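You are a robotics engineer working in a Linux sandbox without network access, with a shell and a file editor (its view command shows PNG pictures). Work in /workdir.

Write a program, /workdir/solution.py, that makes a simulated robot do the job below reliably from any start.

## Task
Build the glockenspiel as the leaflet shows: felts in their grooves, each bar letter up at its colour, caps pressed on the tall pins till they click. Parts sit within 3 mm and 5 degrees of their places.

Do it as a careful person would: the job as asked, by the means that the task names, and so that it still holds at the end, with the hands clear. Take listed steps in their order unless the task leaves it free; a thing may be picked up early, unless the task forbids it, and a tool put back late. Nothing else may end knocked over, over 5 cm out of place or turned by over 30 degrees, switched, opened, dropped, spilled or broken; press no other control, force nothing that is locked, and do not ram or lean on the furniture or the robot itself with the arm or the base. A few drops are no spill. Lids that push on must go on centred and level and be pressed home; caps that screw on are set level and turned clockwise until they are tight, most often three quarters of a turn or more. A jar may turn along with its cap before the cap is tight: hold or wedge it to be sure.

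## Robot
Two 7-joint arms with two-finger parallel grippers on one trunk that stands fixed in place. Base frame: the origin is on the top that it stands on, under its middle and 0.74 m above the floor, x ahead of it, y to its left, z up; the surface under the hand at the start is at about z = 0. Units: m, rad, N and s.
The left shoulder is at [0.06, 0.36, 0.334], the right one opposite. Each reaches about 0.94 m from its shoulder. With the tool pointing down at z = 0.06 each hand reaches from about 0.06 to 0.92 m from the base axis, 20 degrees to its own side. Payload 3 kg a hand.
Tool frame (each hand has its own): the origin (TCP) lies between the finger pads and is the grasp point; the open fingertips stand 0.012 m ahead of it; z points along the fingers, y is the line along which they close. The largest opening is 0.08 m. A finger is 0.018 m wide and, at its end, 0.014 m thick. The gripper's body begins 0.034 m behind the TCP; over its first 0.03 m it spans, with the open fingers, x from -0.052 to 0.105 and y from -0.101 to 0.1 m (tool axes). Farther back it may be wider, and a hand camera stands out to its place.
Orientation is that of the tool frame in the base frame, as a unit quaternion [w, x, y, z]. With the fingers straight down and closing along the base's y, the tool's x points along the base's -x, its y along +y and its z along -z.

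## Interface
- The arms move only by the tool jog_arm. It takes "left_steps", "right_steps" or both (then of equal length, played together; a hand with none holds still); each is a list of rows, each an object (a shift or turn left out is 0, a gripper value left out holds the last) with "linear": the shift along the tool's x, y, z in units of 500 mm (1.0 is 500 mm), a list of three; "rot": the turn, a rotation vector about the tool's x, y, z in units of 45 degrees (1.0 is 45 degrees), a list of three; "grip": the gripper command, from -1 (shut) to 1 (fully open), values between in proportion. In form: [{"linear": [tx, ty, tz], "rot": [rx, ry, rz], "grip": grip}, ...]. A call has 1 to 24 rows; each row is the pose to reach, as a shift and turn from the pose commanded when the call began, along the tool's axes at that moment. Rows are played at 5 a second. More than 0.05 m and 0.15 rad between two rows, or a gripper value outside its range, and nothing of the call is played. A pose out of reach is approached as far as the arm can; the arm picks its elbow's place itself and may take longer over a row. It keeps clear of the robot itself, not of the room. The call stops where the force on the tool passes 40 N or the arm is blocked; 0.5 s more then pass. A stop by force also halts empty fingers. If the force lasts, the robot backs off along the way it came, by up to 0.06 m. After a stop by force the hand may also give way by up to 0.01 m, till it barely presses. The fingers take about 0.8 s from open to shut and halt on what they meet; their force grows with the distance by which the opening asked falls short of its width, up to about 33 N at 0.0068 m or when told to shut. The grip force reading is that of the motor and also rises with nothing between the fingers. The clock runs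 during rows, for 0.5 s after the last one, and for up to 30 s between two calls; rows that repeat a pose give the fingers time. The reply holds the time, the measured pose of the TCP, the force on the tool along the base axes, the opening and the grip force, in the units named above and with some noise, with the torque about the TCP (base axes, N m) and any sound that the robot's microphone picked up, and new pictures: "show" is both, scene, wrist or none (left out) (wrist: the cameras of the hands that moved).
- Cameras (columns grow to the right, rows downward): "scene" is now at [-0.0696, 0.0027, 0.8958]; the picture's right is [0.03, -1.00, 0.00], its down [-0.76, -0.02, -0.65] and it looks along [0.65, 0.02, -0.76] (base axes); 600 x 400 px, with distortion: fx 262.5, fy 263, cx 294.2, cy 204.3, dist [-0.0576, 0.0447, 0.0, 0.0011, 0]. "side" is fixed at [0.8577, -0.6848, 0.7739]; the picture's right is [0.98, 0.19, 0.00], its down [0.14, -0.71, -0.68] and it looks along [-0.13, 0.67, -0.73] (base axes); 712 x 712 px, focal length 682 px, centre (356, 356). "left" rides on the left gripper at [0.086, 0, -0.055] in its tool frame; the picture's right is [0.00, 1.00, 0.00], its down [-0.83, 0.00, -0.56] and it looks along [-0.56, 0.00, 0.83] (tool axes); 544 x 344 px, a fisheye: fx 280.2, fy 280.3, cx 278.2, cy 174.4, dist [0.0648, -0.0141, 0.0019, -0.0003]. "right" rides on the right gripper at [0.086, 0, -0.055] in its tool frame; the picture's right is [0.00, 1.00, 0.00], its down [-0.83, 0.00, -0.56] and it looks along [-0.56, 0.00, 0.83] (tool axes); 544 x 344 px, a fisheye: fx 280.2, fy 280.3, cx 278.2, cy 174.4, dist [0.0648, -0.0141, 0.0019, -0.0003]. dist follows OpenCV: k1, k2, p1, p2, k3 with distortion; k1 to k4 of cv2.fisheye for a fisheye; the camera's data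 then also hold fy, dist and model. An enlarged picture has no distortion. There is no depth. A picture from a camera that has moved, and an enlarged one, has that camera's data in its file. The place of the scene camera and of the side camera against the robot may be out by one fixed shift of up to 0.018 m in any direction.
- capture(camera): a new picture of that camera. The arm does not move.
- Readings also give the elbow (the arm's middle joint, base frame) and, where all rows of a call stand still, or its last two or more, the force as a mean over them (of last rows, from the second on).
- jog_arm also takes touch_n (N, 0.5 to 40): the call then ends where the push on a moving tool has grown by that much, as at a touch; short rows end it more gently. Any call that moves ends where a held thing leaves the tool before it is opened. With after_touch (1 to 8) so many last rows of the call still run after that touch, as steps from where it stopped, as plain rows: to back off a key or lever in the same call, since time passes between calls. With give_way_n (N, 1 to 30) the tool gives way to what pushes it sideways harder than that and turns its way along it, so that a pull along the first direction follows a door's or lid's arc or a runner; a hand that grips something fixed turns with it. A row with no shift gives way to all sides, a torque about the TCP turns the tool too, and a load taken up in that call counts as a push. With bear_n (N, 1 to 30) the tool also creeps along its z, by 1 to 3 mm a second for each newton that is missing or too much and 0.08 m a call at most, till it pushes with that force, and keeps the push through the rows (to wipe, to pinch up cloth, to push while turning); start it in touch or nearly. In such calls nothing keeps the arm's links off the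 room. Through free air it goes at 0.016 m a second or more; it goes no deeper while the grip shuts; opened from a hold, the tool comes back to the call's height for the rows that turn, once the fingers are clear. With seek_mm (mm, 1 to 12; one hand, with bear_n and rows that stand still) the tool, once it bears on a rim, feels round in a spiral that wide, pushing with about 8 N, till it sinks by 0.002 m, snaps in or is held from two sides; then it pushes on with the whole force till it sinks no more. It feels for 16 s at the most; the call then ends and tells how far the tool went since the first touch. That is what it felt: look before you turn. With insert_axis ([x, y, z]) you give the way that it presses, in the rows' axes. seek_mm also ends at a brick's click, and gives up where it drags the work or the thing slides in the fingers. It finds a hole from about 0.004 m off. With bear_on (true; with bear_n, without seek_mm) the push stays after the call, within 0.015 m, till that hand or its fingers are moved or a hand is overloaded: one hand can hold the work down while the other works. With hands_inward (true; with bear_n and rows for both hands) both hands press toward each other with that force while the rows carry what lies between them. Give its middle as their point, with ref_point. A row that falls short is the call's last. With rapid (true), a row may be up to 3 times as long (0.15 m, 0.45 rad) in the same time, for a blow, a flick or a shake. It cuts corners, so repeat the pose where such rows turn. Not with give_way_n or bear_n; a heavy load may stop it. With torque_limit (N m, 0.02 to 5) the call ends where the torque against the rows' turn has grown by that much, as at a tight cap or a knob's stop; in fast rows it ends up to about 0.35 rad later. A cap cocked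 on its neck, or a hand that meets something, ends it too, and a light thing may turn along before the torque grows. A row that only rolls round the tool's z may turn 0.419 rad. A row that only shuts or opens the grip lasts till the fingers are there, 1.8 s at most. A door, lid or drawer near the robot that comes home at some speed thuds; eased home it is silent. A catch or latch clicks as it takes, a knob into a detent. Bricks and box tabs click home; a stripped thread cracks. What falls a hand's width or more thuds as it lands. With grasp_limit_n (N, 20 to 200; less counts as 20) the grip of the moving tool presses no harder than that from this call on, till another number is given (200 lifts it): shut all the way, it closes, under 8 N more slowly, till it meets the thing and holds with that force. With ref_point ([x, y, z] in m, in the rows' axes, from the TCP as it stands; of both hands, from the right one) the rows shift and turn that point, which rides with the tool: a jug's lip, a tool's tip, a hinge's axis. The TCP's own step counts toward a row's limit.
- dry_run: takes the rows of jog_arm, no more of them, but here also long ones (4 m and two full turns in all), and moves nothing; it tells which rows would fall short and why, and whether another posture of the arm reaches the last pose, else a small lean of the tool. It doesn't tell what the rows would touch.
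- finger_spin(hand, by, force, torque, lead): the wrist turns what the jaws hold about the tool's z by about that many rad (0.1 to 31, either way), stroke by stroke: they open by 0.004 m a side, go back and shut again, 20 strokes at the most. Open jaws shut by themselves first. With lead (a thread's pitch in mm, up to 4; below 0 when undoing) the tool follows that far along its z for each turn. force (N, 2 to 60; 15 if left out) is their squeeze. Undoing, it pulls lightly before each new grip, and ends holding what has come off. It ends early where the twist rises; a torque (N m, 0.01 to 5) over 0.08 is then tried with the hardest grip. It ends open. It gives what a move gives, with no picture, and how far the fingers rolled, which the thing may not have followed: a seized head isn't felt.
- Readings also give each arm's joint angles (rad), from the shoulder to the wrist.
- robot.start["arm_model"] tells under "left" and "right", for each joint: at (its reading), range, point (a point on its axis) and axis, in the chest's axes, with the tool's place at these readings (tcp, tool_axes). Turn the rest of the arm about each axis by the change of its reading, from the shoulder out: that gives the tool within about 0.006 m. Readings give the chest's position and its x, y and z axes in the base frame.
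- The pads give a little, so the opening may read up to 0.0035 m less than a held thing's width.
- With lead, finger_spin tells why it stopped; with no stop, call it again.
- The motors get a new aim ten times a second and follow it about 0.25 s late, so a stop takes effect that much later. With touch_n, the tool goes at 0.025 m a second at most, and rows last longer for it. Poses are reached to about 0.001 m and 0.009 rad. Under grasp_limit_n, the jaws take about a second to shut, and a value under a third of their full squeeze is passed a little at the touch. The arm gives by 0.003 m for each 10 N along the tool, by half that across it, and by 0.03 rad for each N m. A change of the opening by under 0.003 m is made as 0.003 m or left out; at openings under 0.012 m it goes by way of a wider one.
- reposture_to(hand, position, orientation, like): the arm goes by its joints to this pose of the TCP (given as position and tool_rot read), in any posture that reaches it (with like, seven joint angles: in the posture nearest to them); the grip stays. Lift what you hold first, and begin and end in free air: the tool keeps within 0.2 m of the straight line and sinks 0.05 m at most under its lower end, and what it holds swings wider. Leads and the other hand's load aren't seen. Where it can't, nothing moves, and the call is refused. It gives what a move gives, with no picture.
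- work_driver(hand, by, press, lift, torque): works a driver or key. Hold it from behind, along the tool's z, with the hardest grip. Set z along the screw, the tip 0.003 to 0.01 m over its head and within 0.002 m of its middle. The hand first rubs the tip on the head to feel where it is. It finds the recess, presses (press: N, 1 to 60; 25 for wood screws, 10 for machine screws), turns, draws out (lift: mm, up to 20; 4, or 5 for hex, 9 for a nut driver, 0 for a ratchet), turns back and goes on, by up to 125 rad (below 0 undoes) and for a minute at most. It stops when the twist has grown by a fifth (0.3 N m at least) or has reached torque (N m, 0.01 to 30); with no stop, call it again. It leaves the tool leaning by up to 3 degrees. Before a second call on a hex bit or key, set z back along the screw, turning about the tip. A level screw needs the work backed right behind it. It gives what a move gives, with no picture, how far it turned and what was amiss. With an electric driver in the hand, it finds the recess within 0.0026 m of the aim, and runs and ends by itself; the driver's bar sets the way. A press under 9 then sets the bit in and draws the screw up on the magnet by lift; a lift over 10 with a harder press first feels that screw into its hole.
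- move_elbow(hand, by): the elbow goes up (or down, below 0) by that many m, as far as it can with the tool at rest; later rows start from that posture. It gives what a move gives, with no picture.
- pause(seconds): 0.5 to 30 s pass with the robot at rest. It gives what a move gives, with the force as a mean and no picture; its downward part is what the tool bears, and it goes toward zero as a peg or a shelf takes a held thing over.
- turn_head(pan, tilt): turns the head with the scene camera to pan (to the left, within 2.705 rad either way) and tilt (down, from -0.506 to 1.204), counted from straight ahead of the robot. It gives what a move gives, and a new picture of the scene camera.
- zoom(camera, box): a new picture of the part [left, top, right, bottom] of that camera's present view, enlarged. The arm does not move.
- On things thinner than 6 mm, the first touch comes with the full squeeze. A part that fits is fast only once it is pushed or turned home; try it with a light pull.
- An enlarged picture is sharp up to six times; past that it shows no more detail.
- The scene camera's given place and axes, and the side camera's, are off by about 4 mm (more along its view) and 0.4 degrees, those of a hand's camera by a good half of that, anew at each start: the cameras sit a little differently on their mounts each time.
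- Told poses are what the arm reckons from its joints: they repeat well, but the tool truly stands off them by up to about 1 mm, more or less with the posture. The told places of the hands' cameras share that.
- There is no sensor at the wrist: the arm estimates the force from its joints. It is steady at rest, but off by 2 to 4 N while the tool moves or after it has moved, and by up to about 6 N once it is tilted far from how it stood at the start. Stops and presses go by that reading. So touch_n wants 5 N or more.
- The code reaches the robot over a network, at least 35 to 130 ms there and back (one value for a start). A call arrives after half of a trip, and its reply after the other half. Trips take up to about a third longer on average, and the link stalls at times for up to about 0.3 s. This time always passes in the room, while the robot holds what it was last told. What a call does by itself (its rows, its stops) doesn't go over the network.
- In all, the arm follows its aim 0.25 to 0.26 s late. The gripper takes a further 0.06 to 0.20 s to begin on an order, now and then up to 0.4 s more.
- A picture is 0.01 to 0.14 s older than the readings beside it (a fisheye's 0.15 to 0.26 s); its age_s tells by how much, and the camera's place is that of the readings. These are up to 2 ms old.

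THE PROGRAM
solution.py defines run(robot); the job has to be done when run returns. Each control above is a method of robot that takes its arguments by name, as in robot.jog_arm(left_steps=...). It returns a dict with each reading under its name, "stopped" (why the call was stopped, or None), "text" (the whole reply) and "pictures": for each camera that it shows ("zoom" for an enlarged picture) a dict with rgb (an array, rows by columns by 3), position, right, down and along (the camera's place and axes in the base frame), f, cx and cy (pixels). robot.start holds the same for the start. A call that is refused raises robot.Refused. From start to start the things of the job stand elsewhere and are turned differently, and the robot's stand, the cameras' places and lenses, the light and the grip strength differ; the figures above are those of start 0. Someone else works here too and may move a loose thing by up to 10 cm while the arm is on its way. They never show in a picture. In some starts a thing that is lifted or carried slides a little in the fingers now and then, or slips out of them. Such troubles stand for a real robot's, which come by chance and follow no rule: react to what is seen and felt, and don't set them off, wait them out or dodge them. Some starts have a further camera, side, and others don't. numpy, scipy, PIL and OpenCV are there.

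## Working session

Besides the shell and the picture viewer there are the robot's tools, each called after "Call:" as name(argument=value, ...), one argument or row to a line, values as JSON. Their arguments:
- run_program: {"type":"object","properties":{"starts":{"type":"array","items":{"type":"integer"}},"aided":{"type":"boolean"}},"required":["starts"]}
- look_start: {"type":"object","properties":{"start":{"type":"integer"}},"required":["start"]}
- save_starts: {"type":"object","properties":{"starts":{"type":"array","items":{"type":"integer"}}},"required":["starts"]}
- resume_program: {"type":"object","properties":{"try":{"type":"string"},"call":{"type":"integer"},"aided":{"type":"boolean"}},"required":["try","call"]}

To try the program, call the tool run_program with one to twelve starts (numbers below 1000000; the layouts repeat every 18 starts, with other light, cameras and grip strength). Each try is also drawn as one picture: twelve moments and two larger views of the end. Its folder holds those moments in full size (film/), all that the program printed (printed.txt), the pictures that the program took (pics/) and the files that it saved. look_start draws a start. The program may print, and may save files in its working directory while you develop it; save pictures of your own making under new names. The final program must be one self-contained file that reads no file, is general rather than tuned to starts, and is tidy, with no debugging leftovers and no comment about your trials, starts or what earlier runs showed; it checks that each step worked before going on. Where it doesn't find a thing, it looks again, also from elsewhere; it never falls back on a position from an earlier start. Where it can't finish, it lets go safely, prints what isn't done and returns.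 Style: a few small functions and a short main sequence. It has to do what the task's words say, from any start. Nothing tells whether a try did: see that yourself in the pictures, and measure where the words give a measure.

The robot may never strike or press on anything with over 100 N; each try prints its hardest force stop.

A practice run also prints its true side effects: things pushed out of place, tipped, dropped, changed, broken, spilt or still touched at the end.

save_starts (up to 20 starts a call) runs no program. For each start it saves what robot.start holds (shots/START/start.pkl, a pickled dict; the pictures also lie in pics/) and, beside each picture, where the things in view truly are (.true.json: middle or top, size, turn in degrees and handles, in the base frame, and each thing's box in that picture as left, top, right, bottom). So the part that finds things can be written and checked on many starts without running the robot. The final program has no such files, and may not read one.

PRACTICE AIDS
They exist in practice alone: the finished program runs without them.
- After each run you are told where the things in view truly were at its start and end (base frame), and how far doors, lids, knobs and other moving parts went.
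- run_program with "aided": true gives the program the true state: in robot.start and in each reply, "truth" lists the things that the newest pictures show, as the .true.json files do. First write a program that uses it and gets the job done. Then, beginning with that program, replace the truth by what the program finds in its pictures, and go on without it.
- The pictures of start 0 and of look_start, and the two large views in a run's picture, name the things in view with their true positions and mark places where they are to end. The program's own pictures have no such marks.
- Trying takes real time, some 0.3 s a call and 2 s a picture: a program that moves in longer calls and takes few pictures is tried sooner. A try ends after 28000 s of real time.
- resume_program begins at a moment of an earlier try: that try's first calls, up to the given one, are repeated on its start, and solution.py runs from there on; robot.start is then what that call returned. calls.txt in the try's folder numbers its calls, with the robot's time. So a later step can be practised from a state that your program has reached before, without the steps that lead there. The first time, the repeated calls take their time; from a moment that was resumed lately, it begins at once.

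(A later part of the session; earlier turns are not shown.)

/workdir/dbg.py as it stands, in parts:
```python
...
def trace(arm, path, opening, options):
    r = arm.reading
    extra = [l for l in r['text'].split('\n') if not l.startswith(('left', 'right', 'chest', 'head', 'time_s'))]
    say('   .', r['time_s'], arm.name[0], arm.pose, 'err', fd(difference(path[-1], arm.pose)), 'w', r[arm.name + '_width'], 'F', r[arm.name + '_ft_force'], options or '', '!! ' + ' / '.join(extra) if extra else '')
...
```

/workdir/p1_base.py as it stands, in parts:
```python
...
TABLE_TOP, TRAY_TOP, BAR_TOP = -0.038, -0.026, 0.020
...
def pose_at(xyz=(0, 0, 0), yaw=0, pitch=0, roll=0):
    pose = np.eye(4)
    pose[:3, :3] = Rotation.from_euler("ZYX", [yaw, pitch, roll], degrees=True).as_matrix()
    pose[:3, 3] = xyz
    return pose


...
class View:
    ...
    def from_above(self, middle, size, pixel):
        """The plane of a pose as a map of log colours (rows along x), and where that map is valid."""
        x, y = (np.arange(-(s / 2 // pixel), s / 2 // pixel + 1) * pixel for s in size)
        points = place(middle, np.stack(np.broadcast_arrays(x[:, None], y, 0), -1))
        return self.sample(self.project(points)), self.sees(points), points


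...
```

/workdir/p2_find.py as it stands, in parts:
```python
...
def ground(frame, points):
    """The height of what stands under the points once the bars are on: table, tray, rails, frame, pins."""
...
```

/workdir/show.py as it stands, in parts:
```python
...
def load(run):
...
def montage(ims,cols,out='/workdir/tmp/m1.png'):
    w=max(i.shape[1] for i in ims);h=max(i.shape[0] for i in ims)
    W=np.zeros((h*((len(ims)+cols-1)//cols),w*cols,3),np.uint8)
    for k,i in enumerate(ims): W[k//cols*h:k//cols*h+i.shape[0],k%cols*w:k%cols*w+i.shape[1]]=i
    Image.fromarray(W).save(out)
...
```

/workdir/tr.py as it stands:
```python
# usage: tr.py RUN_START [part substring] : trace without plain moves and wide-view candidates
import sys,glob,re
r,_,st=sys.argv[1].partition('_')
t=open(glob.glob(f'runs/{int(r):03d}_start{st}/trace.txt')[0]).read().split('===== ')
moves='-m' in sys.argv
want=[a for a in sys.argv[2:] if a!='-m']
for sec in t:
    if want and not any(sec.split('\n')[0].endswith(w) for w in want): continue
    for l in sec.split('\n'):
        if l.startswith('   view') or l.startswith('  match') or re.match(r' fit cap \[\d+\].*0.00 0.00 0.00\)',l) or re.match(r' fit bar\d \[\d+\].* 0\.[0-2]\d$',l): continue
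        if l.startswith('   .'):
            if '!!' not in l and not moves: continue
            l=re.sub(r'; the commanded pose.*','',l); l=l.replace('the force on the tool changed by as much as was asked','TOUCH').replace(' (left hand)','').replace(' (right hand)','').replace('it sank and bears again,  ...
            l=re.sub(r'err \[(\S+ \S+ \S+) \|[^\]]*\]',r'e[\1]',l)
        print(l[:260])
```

View /workdir/tmp/m2.png

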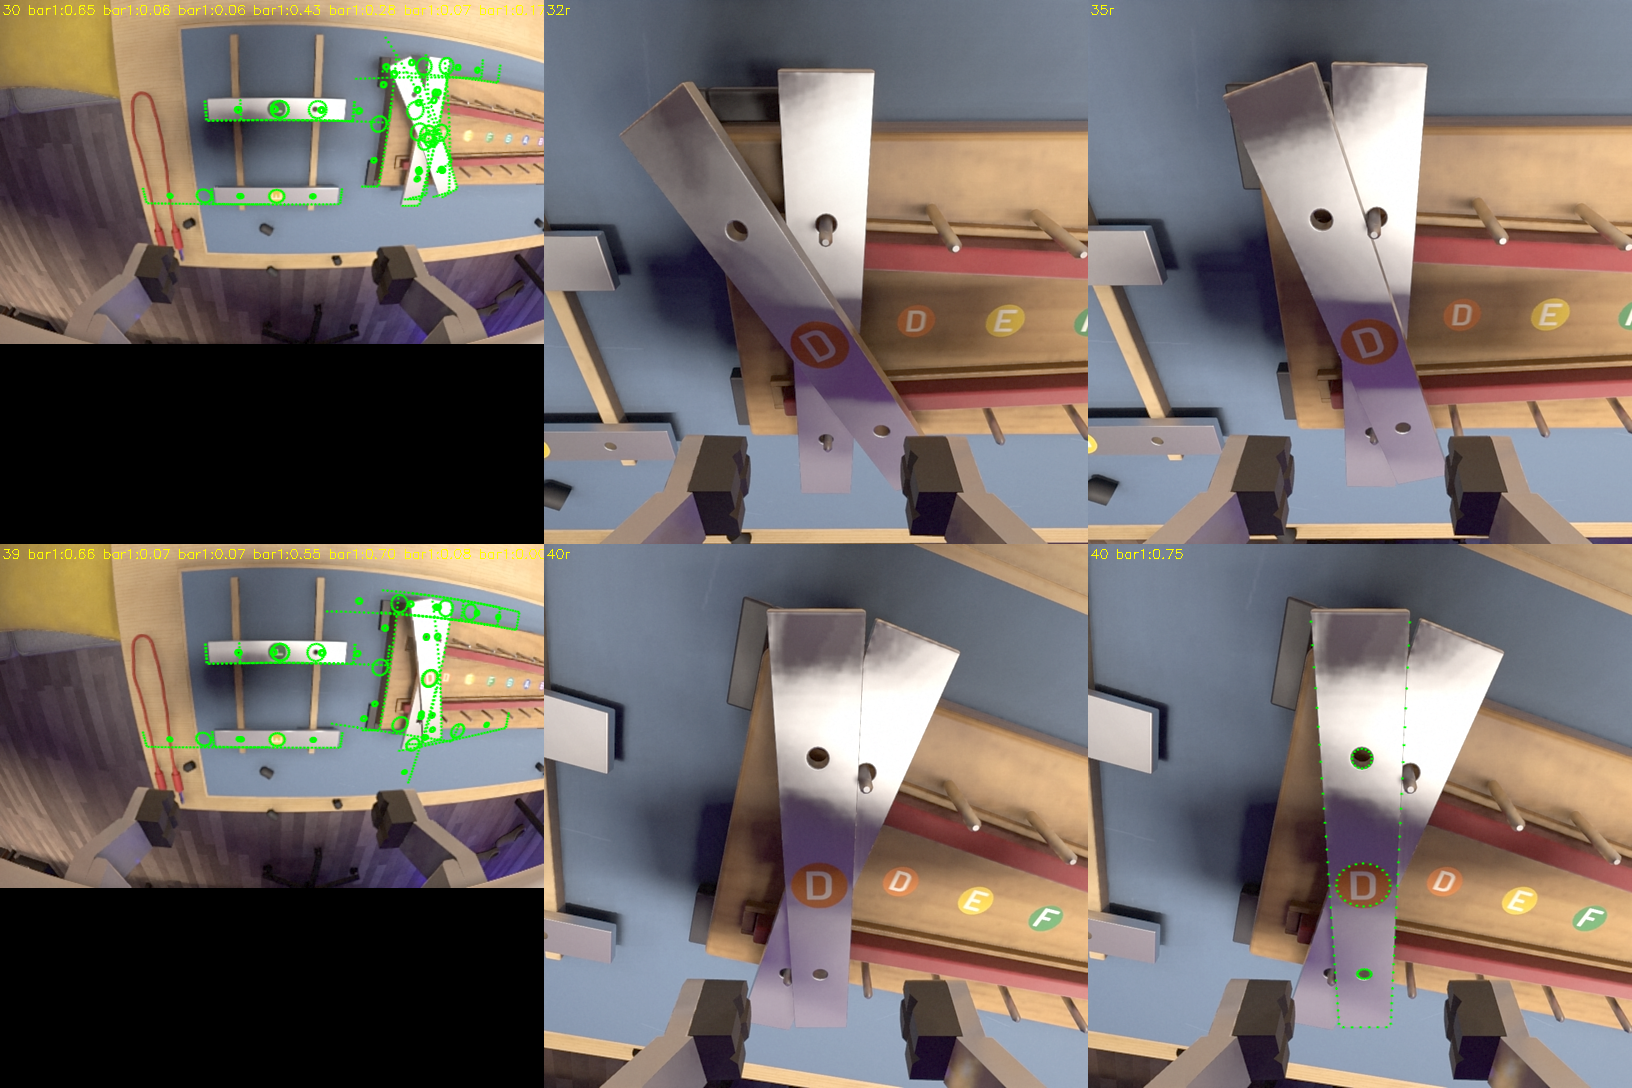

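View /workdir/tmp/m1.png

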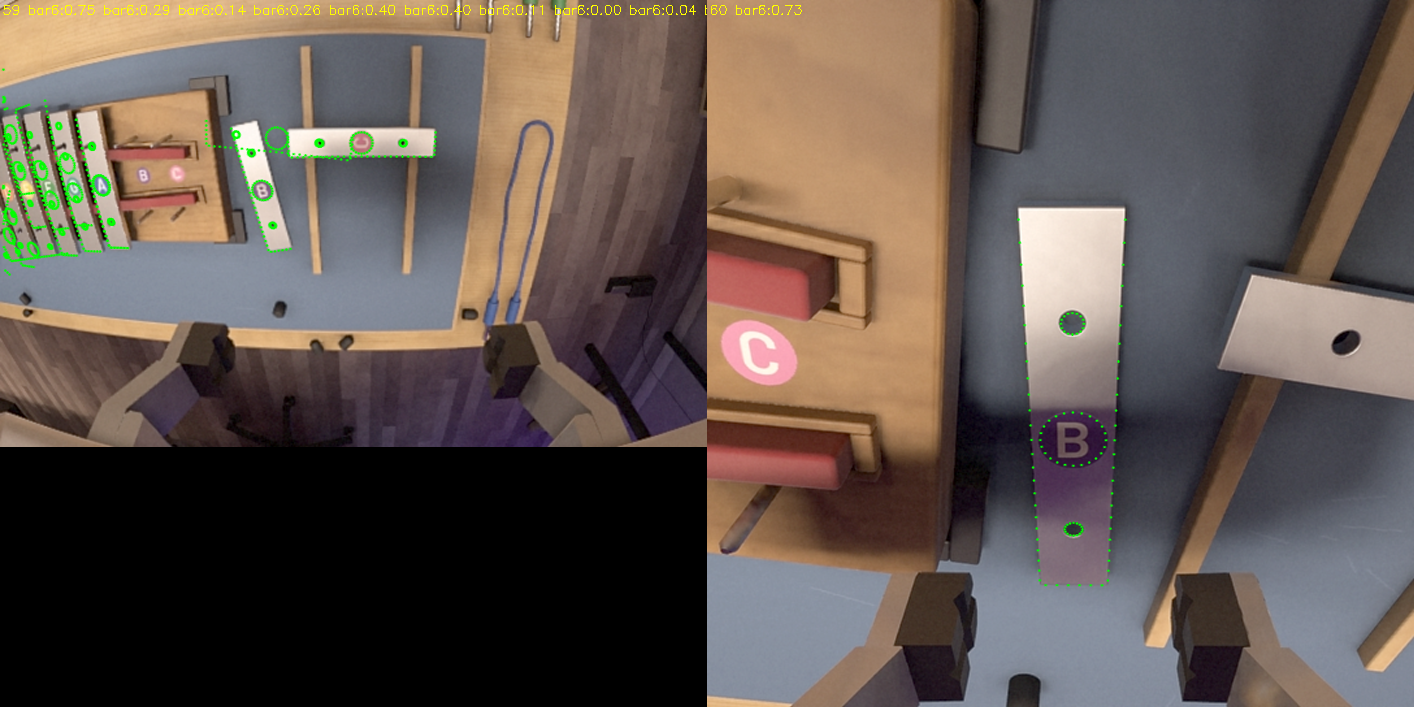

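```bash
cd /workdir && python3 tr.py 10_9 "far felt" -m | head -40 | cut -c1-200; grep -h "left the tool" runs/0*/trace.txt | cut -c1-110
```

```text
the far felt
   . 156.8 r (644.8 -7.9 238.9 | 29.36 6.73 0.10) e[-6.63 2.60 -20.35] w 0.0796 F [0.8, -1.4, 0.8]  
   . 159.2 r (655.1 -11.0 257.0 | 0.12 8.26 0.01) e[1.05 -0.52 -0.99] w 0.0796 F [1.4, -1.6, 0.8]  
 fit felt [24] (566.3 9.2 43.9 | 87.07 0.00 0.00) 0.95
 fit felt [24] (566.9 20.2 45.1 | 87.06 0.00 0.00) 0.88
 fit felt [24] (768.3 9.6 18.1 | 90.04 0.00 0.00) 0.98
  off seat [-0.13 -0.60 -1.18 | 0.00 0.00 0.17]
  off seat [10.88 -0.64 -0.04 | 0.00 0.00 0.17]
  off seat [11.16 -202.34 -26.98 | 0.00 0.00 3.15]
   . 162.6 r (737.6 9.2 118.9 | 0.00 0.11 0.11) e[-0.73 -0.38 0.78] w 0.0796 F [1.2, -2.9, 1.6]  
   . 167.3 r (786.5 10.4 118.3 | 144.03 7.32 -3.47) e[11.68 -0.89 1.97] w 0.0796 F [0.9, -0.7, 0.3]  
   . 169.9 r (799.2 10.0 118.6 | 179.41 9.39 -4.42) e[-0.92 -0.43 0.32] w 0.0796 F [-0.3, -1.5, -1.0]  
 fit felt [25, 26] (768.3 9.3 17.8 | 90.11 -0.10 -0.00) 0.87
  off seat [-8.40 -145.41 -27.32 | -0.00 -0.10 -3.15]
   . 173.8 r (768.0 -62.6 64.1 | 90.32 -0.08 0.24) e[0.09 0.52 -0.51] w 0.026 F [0.0, -1.8, 1.8]  
   . 176.1 r (768.8 -63.1 29.8 | 90.32 -0.08 0.24) e[-0.42 -0.28 0.19] w 0.026 F [0.7, -1.6, 2.6] {'touch_n': 7} 
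   . 177.3 r (768.7 -63.0 29.7 | 90.32 -0.08 0.24) e[0.10 0.10 -0.10] w 0.0084 F [0.7, -1.3, 2.5]  
   . 178.5 r (768.6 -63.7 99.8 | 90.32 -0.00 0.16) e[-0.70 0.10 -0.26] w 0.0099 F [2.1, -0.8, 0.7]  
   . 180.9 r (630.3 -64.5 87.4 | 92.11 -0.31 -0.98) e[-2.27 -3.36 10.34] w 0.0116 F [2.1, -8.3, 20.4]  
MISSED the fingers are 12 mm apart, not 10
   . 183.2 r (631.9 -64.4 91.6 | 91.15 -0.95 -2.28) e[0.06 -1.67 4.17] w 0.0192 F [1.8, -2.8, -1.0]  
   . 184.2 r (626.8 -61.2 86.2 | 91.15 -0.95 -2.28) e[3.07 5.58 -13.70] w 0.0192 F [1.5, -1.5, 2.7]  
   . 188.4 r (654.8 -10.6 257.8 | 0.01 8.14 0.12) e[0.57 -0.10 -0.18] w 0.08 F [1.3, -0.9, 1.3]  
 fit felt [27] (566.0 9.3 43.9 | 87.18 0.00 0.00) 0.94
 fit felt [27] (647.9 -2.7 45.0 | 71.92 0.00 0.00) 0.76
 fit felt [27] (645.4 -9.7 45.5 | 71.94 0.00 0.00) 0.80
  off seat [-0.03 -0.29 -1.25 | 0.00 0.00 0.28]
  off seat [-7.56 -82.74 -0.14 | 0.00 0.00 -14.98]
   . 191.5 r (619.5 6.9 144.8 | -17.83 -0.04 -0.23) e[0.08 0.25 -0.20] w 0.08 F [0.6, -1.9, 1.8]  
   . 196.2 r (668.6 -9.9 145.0 | 138.53 -0.08 -0.21) e[8.11 0.51 0.05] w 0.08 F [-1.3, -1.8, 0.7]  
   . 198.4 r (675.8 -12.3 145.0 | 161.47 -0.04 -0.23) e[0.52 0.55 0.05] w 0.08 F [2.8, -1.4, 1.5]  
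 fit felt [28, 29] (650.2 1.3 41.8 | 72.70 1.99 0.01) 0.10
   . 203.2 r (518.2 -472.4 287.9 | 15.29 0.08 0.24) e[18.16 47.62 -12.11] w 0.08 F [1.1, 0.6, 1.1]  
   . 204.2 r (502.3 -520.8 300.7 | 0.00 0.23 0.23) e[2.26 -0.78 0.69] w 0.08 F [2.3, -1.2, 0.4]  
   . 208.4 l (654.8 32.6 257.2 | 0.11 8.02 -0.11) e[-0.29 0.52 -1.10] w 0.08 F [-1.6, -0.9, 0.0]  
 fit felt [30] (566.7 11.6 44.1 | 87.19 0.00 0.00) 0.95
 fit felt [30] (567.4 25.0 45.2 | 87.19 0.00 0.00) 0.87
 fit felt [30] (648.4 -4.1 45.7 | 72.90 0.00 0.00) 0.83
 fit felt [30] (647.4 -7.9 45.1 | 72.92 0.00 0.00) 0.84
  off seat [-0.28 0.12 -1.17 | 0.00 0.00 0.25]
   . 87.8 r (563.7 -61.2 100.9 | 87.25 -0.25 -0.40) err [-0.17 0.01 22.90 | -0.40 -0.25 0.33] w 0 F [-0.4, 2.2
MISSED the right arm stopped: stopped in row 5 (right hand): the held thing left the tool; the commanded pose 
   . 405.6 l (620.4 154.8 101.7 | 25.18 -0.27 0.17) err [25.14 56.35 10.88 | 0.23 -0.23 25.23] w 0 F [-0.4, -2
MISSED the left arm stopped: stopped in row 9 (left hand): the held thing left the tool; the commanded pose is
   . 208.9 r (683.6 -225.0 100.4 | 88.22 0.24 0.08) err [87.85 -231.56 10.18 | -0.13 0.25 88.13] w 0 F [-0.2, 
MISSED the right arm stopped: stopped in row 1 (right hand): the held thing left the tool; the commanded pose 
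   . 910.3 r (578.4 -140.8 99.3 | -16.80 0.21 -0.15) err [28.85 -111.26 5.44 | -0.11 0.23 -16.88] w 0 F [0.0, 
MISSED the right arm stopped: stopped in row 3 (right hand): the held thing left the tool; the commanded pose 
   . 188.1 r (590.9 -87.6 99.6 | 3.67 0.11 0.12) err [-3.52 -7.23 10.02 | 0.11 0.11 3.62] w 0 F [-1.2, -0.4, -
MISSED the right arm stopped: stopped in row 12 (right hand): the held thing left the tool; the commanded pose
   . 379.1 l (685.0 301.2 100.7 | 90.16 -0.49 -0.16) err [0.10 -0.00 0.34 | 0.00 -0.00 -0.00] w 0 F [1.1, -0.8
MISSED the left arm stopped: stopped in row 3 (left hand): the held thing left the tool; the commanded pose is
   . 648.1 l (677.1 300.2 52.2 | -101.45 0.23 -0.10) err [-80.88 -1.02 15.05 | -0.25 0.12 78.68] w 0 F [0.5, -
MISSED the left arm stopped: stopped in row 20 (left hand): the held thing left the tool; the commanded pose i
```

```bash
cd /workdir && python3 - <<'E'
import glob,re
for f in sorted(glob.glob('runs/0[01]*/trace.txt')):
    part=None; out=[]
    for l in open(f):
        if l.startswith('====='): part=l[6:].strip()
        m=re.match(r'  in hand \((\S+) (\S+) (\S+) \| (\S+) (\S+) (\S+)\)(?: \((\S+) (\S+) (\S+))?',l)
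        if m:
            x,y,z,ya,p,r=map(float,m.groups()[:6])
            if 'felt' in part: d=(x-72,z+12)
            elif 'bar' in part: d=(x,z+9.3)
            else: d=(x,z-float(m.group(9)))
            if abs(d[0])>1.8 or abs(d[1])>1.3 or abs(p)>1.6: out.append(f'{part}: dx{d[0]:.1f} dz{d[1]:.1f} p{p:.1f} y{ya:.1f}')
    print(f[5:-10], '; '.join(out))
E
python3 -c "
import json
t=json.load(open('/workdir/shots/0/pics/000_scene.true.json'))
t=t if isinstance(t,list) else t.get('things',t)
for x in t: print(str(x)[:170])" | head -30
```

```text
{'name': 'felt strip', 'centre': [0.722, 0.01, 0.019], 'size': [0.29, 0.01, 0.014], 'yaw': 90.0, 'tilt': 0, 'foot_top_z': [0.012, 0.026], 'box': [263, 200, 328, 204]}
{'name': 'felt strip', 'centre': [0.769, 0.01, 0.019], 'size': [0.29, 0.01, 0.014], 'yaw': 90.0, 'tilt': 0, 'foot_top_z': [0.012, 0.026], 'box': [265, 193, 328, 197]}
{'name': 'low c chime bar', 'centre': [0.63, -0.28, 0.024], 'size': [0.024, 0.175, 0.006], 'yaw': -180.0, 'tilt': 0, 'foot_top_z': [0.021, 0.027], 'box': [343, 216, 384, 
{'name': 'd chime bar', 'centre': [0.52, -0.28, 0.024], 'size': [0.024, 0.165, 0.006], 'yaw': -180.0, 'tilt': 0, 'foot_top_z': [0.021, 0.027], 'box': [346, 238, 389, 245]
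{'name': 'e chime bar', 'centre': [0.685, -0.28, 0.024], 'size': [0.024, 0.156, 0.006], 'yaw': 180.0, 'tilt': 0, 'foot_top_z': [0.021, 0.027], 'box': [344, 206, 380, 212]
{'name': 'f chime bar', 'centre': [0.575, -0.28, 0.024], 'size': [0.024, 0.151, 0.006], 'yaw': -180.0, 'tilt': 0, 'foot_top_z': [0.021, 0.027], 'box': [347, 226, 384, 233
{'name': 'g chime bar', 'centre': [0.63, 0.3, 0.024], 'size': [0.024, 0.143, 0.006], 'yaw': -180.0, 'tilt': 0, 'foot_top_z': [0.021, 0.027], 'box': [211, 213, 245, 219]}
{'name': 'a chime bar', 'centre': [0.52, 0.3, 0.024], 'size': [0.024, 0.135, 0.006], 'yaw': -180.0, 'tilt': 0, 'foot_top_z': [0.021, 0.027], 'box': [205, 234, 240, 241]}
{'name': 'b chime bar', 'centre': [0.685, 0.3, 0.024], 'size': [0.024, 0.127, 0.006], 'yaw': -180.0, 'tilt': 0, 'foot_top_z': [0.021, 0.027], 'box': [215, 203, 245, 209]}
{'name': 'high c chime bar', 'centre': [0.575, 0.3, 0.024], 'size': [0.024, 0.124, 0.006], 'yaw': -180.0, 'tilt': 0, 'foot_top_z': [0.021, 0.027], 'box': [210, 224, 241, 
{'name': 'pin cap', 'centre': [0.775, -0.194, 0.019], 'size': [0.014, 0.014, 0.017], 'yaw': 129.0, 'tilt': 88, 'foot_top_z': [0.009, 0.029]}
{'name': 'pin cap', 'centre': [0.81, -0.222, 0.007], 'size': [0.014, 0.014, 0.017], 'yaw': 117.0, 'tilt': 90, 'foot_top_z': [0.0, 0.014]}
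{'name': 'pin cap', 'centre': [0.795, -0.354, 0.019], 'size': [0.014, 0.014, 0.017], 'yaw': 130.0, 'tilt': 88, 'foot_top_z': [0.009, 0.029]}
{'name': 'pin cap', 'centre': [0.707, -0.4, 0.007], 'size': [0.014, 0.014, 0.017], 'yaw': -4.0, 'tilt': 88, 'foot_top_z': [-0.003, 0.017]}
{'name': 'pin cap', 'centre': [0.758, 0.21, 0.021], 'size': [0.014, 0.014, 0.017], 'yaw': -90.0, 'tilt': 0, 'foot_top_z': [0.012, 0.029]}
{'name': 'pin cap', 'centre': [0.826, 0.244, 0.007], 'size': [0.014, 0.014, 0.017], 'yaw': 110.0, 'tilt': 90, 'foot_top_z': [-0.001, 0.015]}Traceback (most recent call last):
  File "<stdin>", line 9, in <module>
TypeError: argument of type 'NoneType' is not iterable
```

```bash
cd /workdir && python3 - <<'E'
import glob,re
for f in sorted(glob.glob('runs/0[01]*/trace.txt')):
    part=''; out=[]
    for l in open(f):
        if l.startswith('====='): part=l[6:].strip()
        m=re.match(r'  in hand \((\S+) (\S+) (\S+) \| (\S+) (\S+) (\S+)\)(?: \((\S+) (\S+) (\S+))?',l)
        if m and part:
            x,y,z,ya,p,r=map(float,m.groups()[:6])
            if 'felt' in part: d=(x-72,z+12)
            elif 'bar' in part: d=(x,z+9.3)
            else: d=(x,z-float(m.group(9) or z))
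            if abs(d[0])>1.8 or abs(d[1])>1.3 or abs(p)>1.6: out.append(f'{part}: dx{d[0]:.1f} dz{d[1]:.1f} p{p:.1f} y{ya:.1f}')
    print(f[5:-10], '; '.join(out))
E
python3 tr.py 10_9 "near felt" | head -40 | cut -c1-200
```

```text
006_start0 
007_start0 
008_start0 
008_start3 the cap of high C: dx2.5 dz-2.5 p-1.0 y0.0
009_start0 bar A: dx-0.9 dz1.5 p-0.8 y0.0; bar B: dx-0.5 dz1.6 p-1.3 y-0.1; bar high C: dx-0.9 dz2.5 p-0.8 y0.0
009_start14 bar high C: dx-0.7 dz1.3 p-0.6 y-0.1
009_start3 bar E: dx-0.5 dz-2.5 p-0.8 y0.2; bar G: dx-0.6 dz-2.5 p0.3 y0.2; bar high C: dx-0.3 dz1.3 p0.1 y0.1
009_start9 
010_start0 bar E: dx-0.2 dz-3.0 p-0.7 y0.1; bar G: dx-0.7 dz1.7 p-0.5 y0.0
010_start12 bar F: dx-0.9 dz-1.5 p-0.8 y0.2; bar G: dx-1.0 dz1.4 p-0.7 y0.3; bar B: dx-1.2 dz1.3 p-0.7 y-0.1
010_start14 the cap of high C: dx0.6 dz-0.6 p-1.9 y0.0; the cap of B: dx-0.3 dz-0.7 p-1.9 y0.0; the cap of A: dx1.6 dz-1.1 p-2.6 y0.0; the cap of G: dx0.1 dz-1.2 p-2.0 y0.0
010_start17 bar D: dx-1.9 dz0.0 p-0.7 y0.7; bar A: dx-0.8 dz1.7 p-0.7 y0.0; bar high C: dx-1.0 dz1.5 p-0.4 y-0.2; the cap of A: dx-0.4 dz-0.7 p-1.6 y-0.0
010_start3 bar F: dx-0.9 dz1.3 p-0.6 y0.3; the cap of B: dx-0.1 dz-1.0 p-2.2 y0.0
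010_start9 
the near felt
 fit felt [12] (721.0 9.8 18.2 | 89.95 0.00 0.00) 0.94
 fit felt [12] (768.3 9.8 18.2 | 89.99 0.00 0.00) 0.97
 fit felt [13, 14] (721.2 9.9 17.7 | 90.12 -0.07 -0.00) 0.84
  off seat [8.95 -155.24 -27.41 | 0.00 -0.07 3.23]
 fit felt [15] (566.0 9.5 65.0 | 87.26 -0.42 0.02) 0.83
  in hand (72.0 -0.0 -12.2 | -0.01 -0.21 0.00)
  depth 2.743
 fit felt [16, 17] (566.8 19.4 44.1 | 86.92 1.44 0.00) 0.62
  off seat [10.09 -0.56 -1.01 | 0.00 1.44 0.02]
   . 105.5 r (562.9 -52.4 83.2 | 86.92 1.62 0.12) e[-0.85 0.02 25.31] w 0.026 F [0.3, -1.4, 3.0] {'touch_n': 7} !! stopped in row 5: TOUCH
MISSED the fingers met something on the way down
 fit felt [18] (561.9 -82.0 45.7 | 86.97 0.00 0.00) 0.88
 fit felt [18] (561.5 -87.9 44.8 | 86.97 0.00 0.00) 0.85
 fit felt [18] (768.5 9.7 18.3 | 90.03 0.00 0.00) 0.97
 fit felt [19, 20] (561.4 -81.7 46.9 | 86.97 1.39 -0.00) 0.87
  off seat [-91.19 -0.64 1.81 | -0.00 1.39 0.07]
 fit felt [21] (564.8 9.8 64.9 | 87.26 -0.98 0.07) 0.84
  in hand (72.0 -0.1 -12.4 | -0.06 -0.58 0.00)
  depth -0.1154
 fit felt [22, 23] (565.6 9.3 43.3 | 87.11 -0.04 -0.00) 0.83
  off seat [-0.08 0.13 -1.80 | -0.00 -0.04 0.21]
```

```bash
cd /workdir
cp p1_base.py old_p1_v2.py; cp p2_find.py old_p2_v2.py; cp p3_job.py old_p3_v2.py
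cat > t12.py <<'E'
from show import *
L,view=load('10_0')
fr=L[20]['frame']
ims=[]
for n in (1,2,3,4,5,12):
    v=view(n); f=next(l['frame'] for l in L[n:] if l['arm']==L[n]['arm'] and l['frame'] is not None)
    log,seen,pts=v.from_above(f@pose_at((0,0.14,TRAY_TOP+0.010)),(0.2,0.12),0.0004)
    im=np.uint8(np.clip((np.exp(log)-6)/255,0,1)**0.7*255)[::-1,::-1].copy()
    for k in range(0,im.shape[0],25): im[k,::5]=(0,255,0)
    for k in range(0,im.shape[1],25): im[::5,k]=(0,255,0)
    ims.append(im)
montage(ims,6)
E
python3 t12.py
```

```text
(no output)
```

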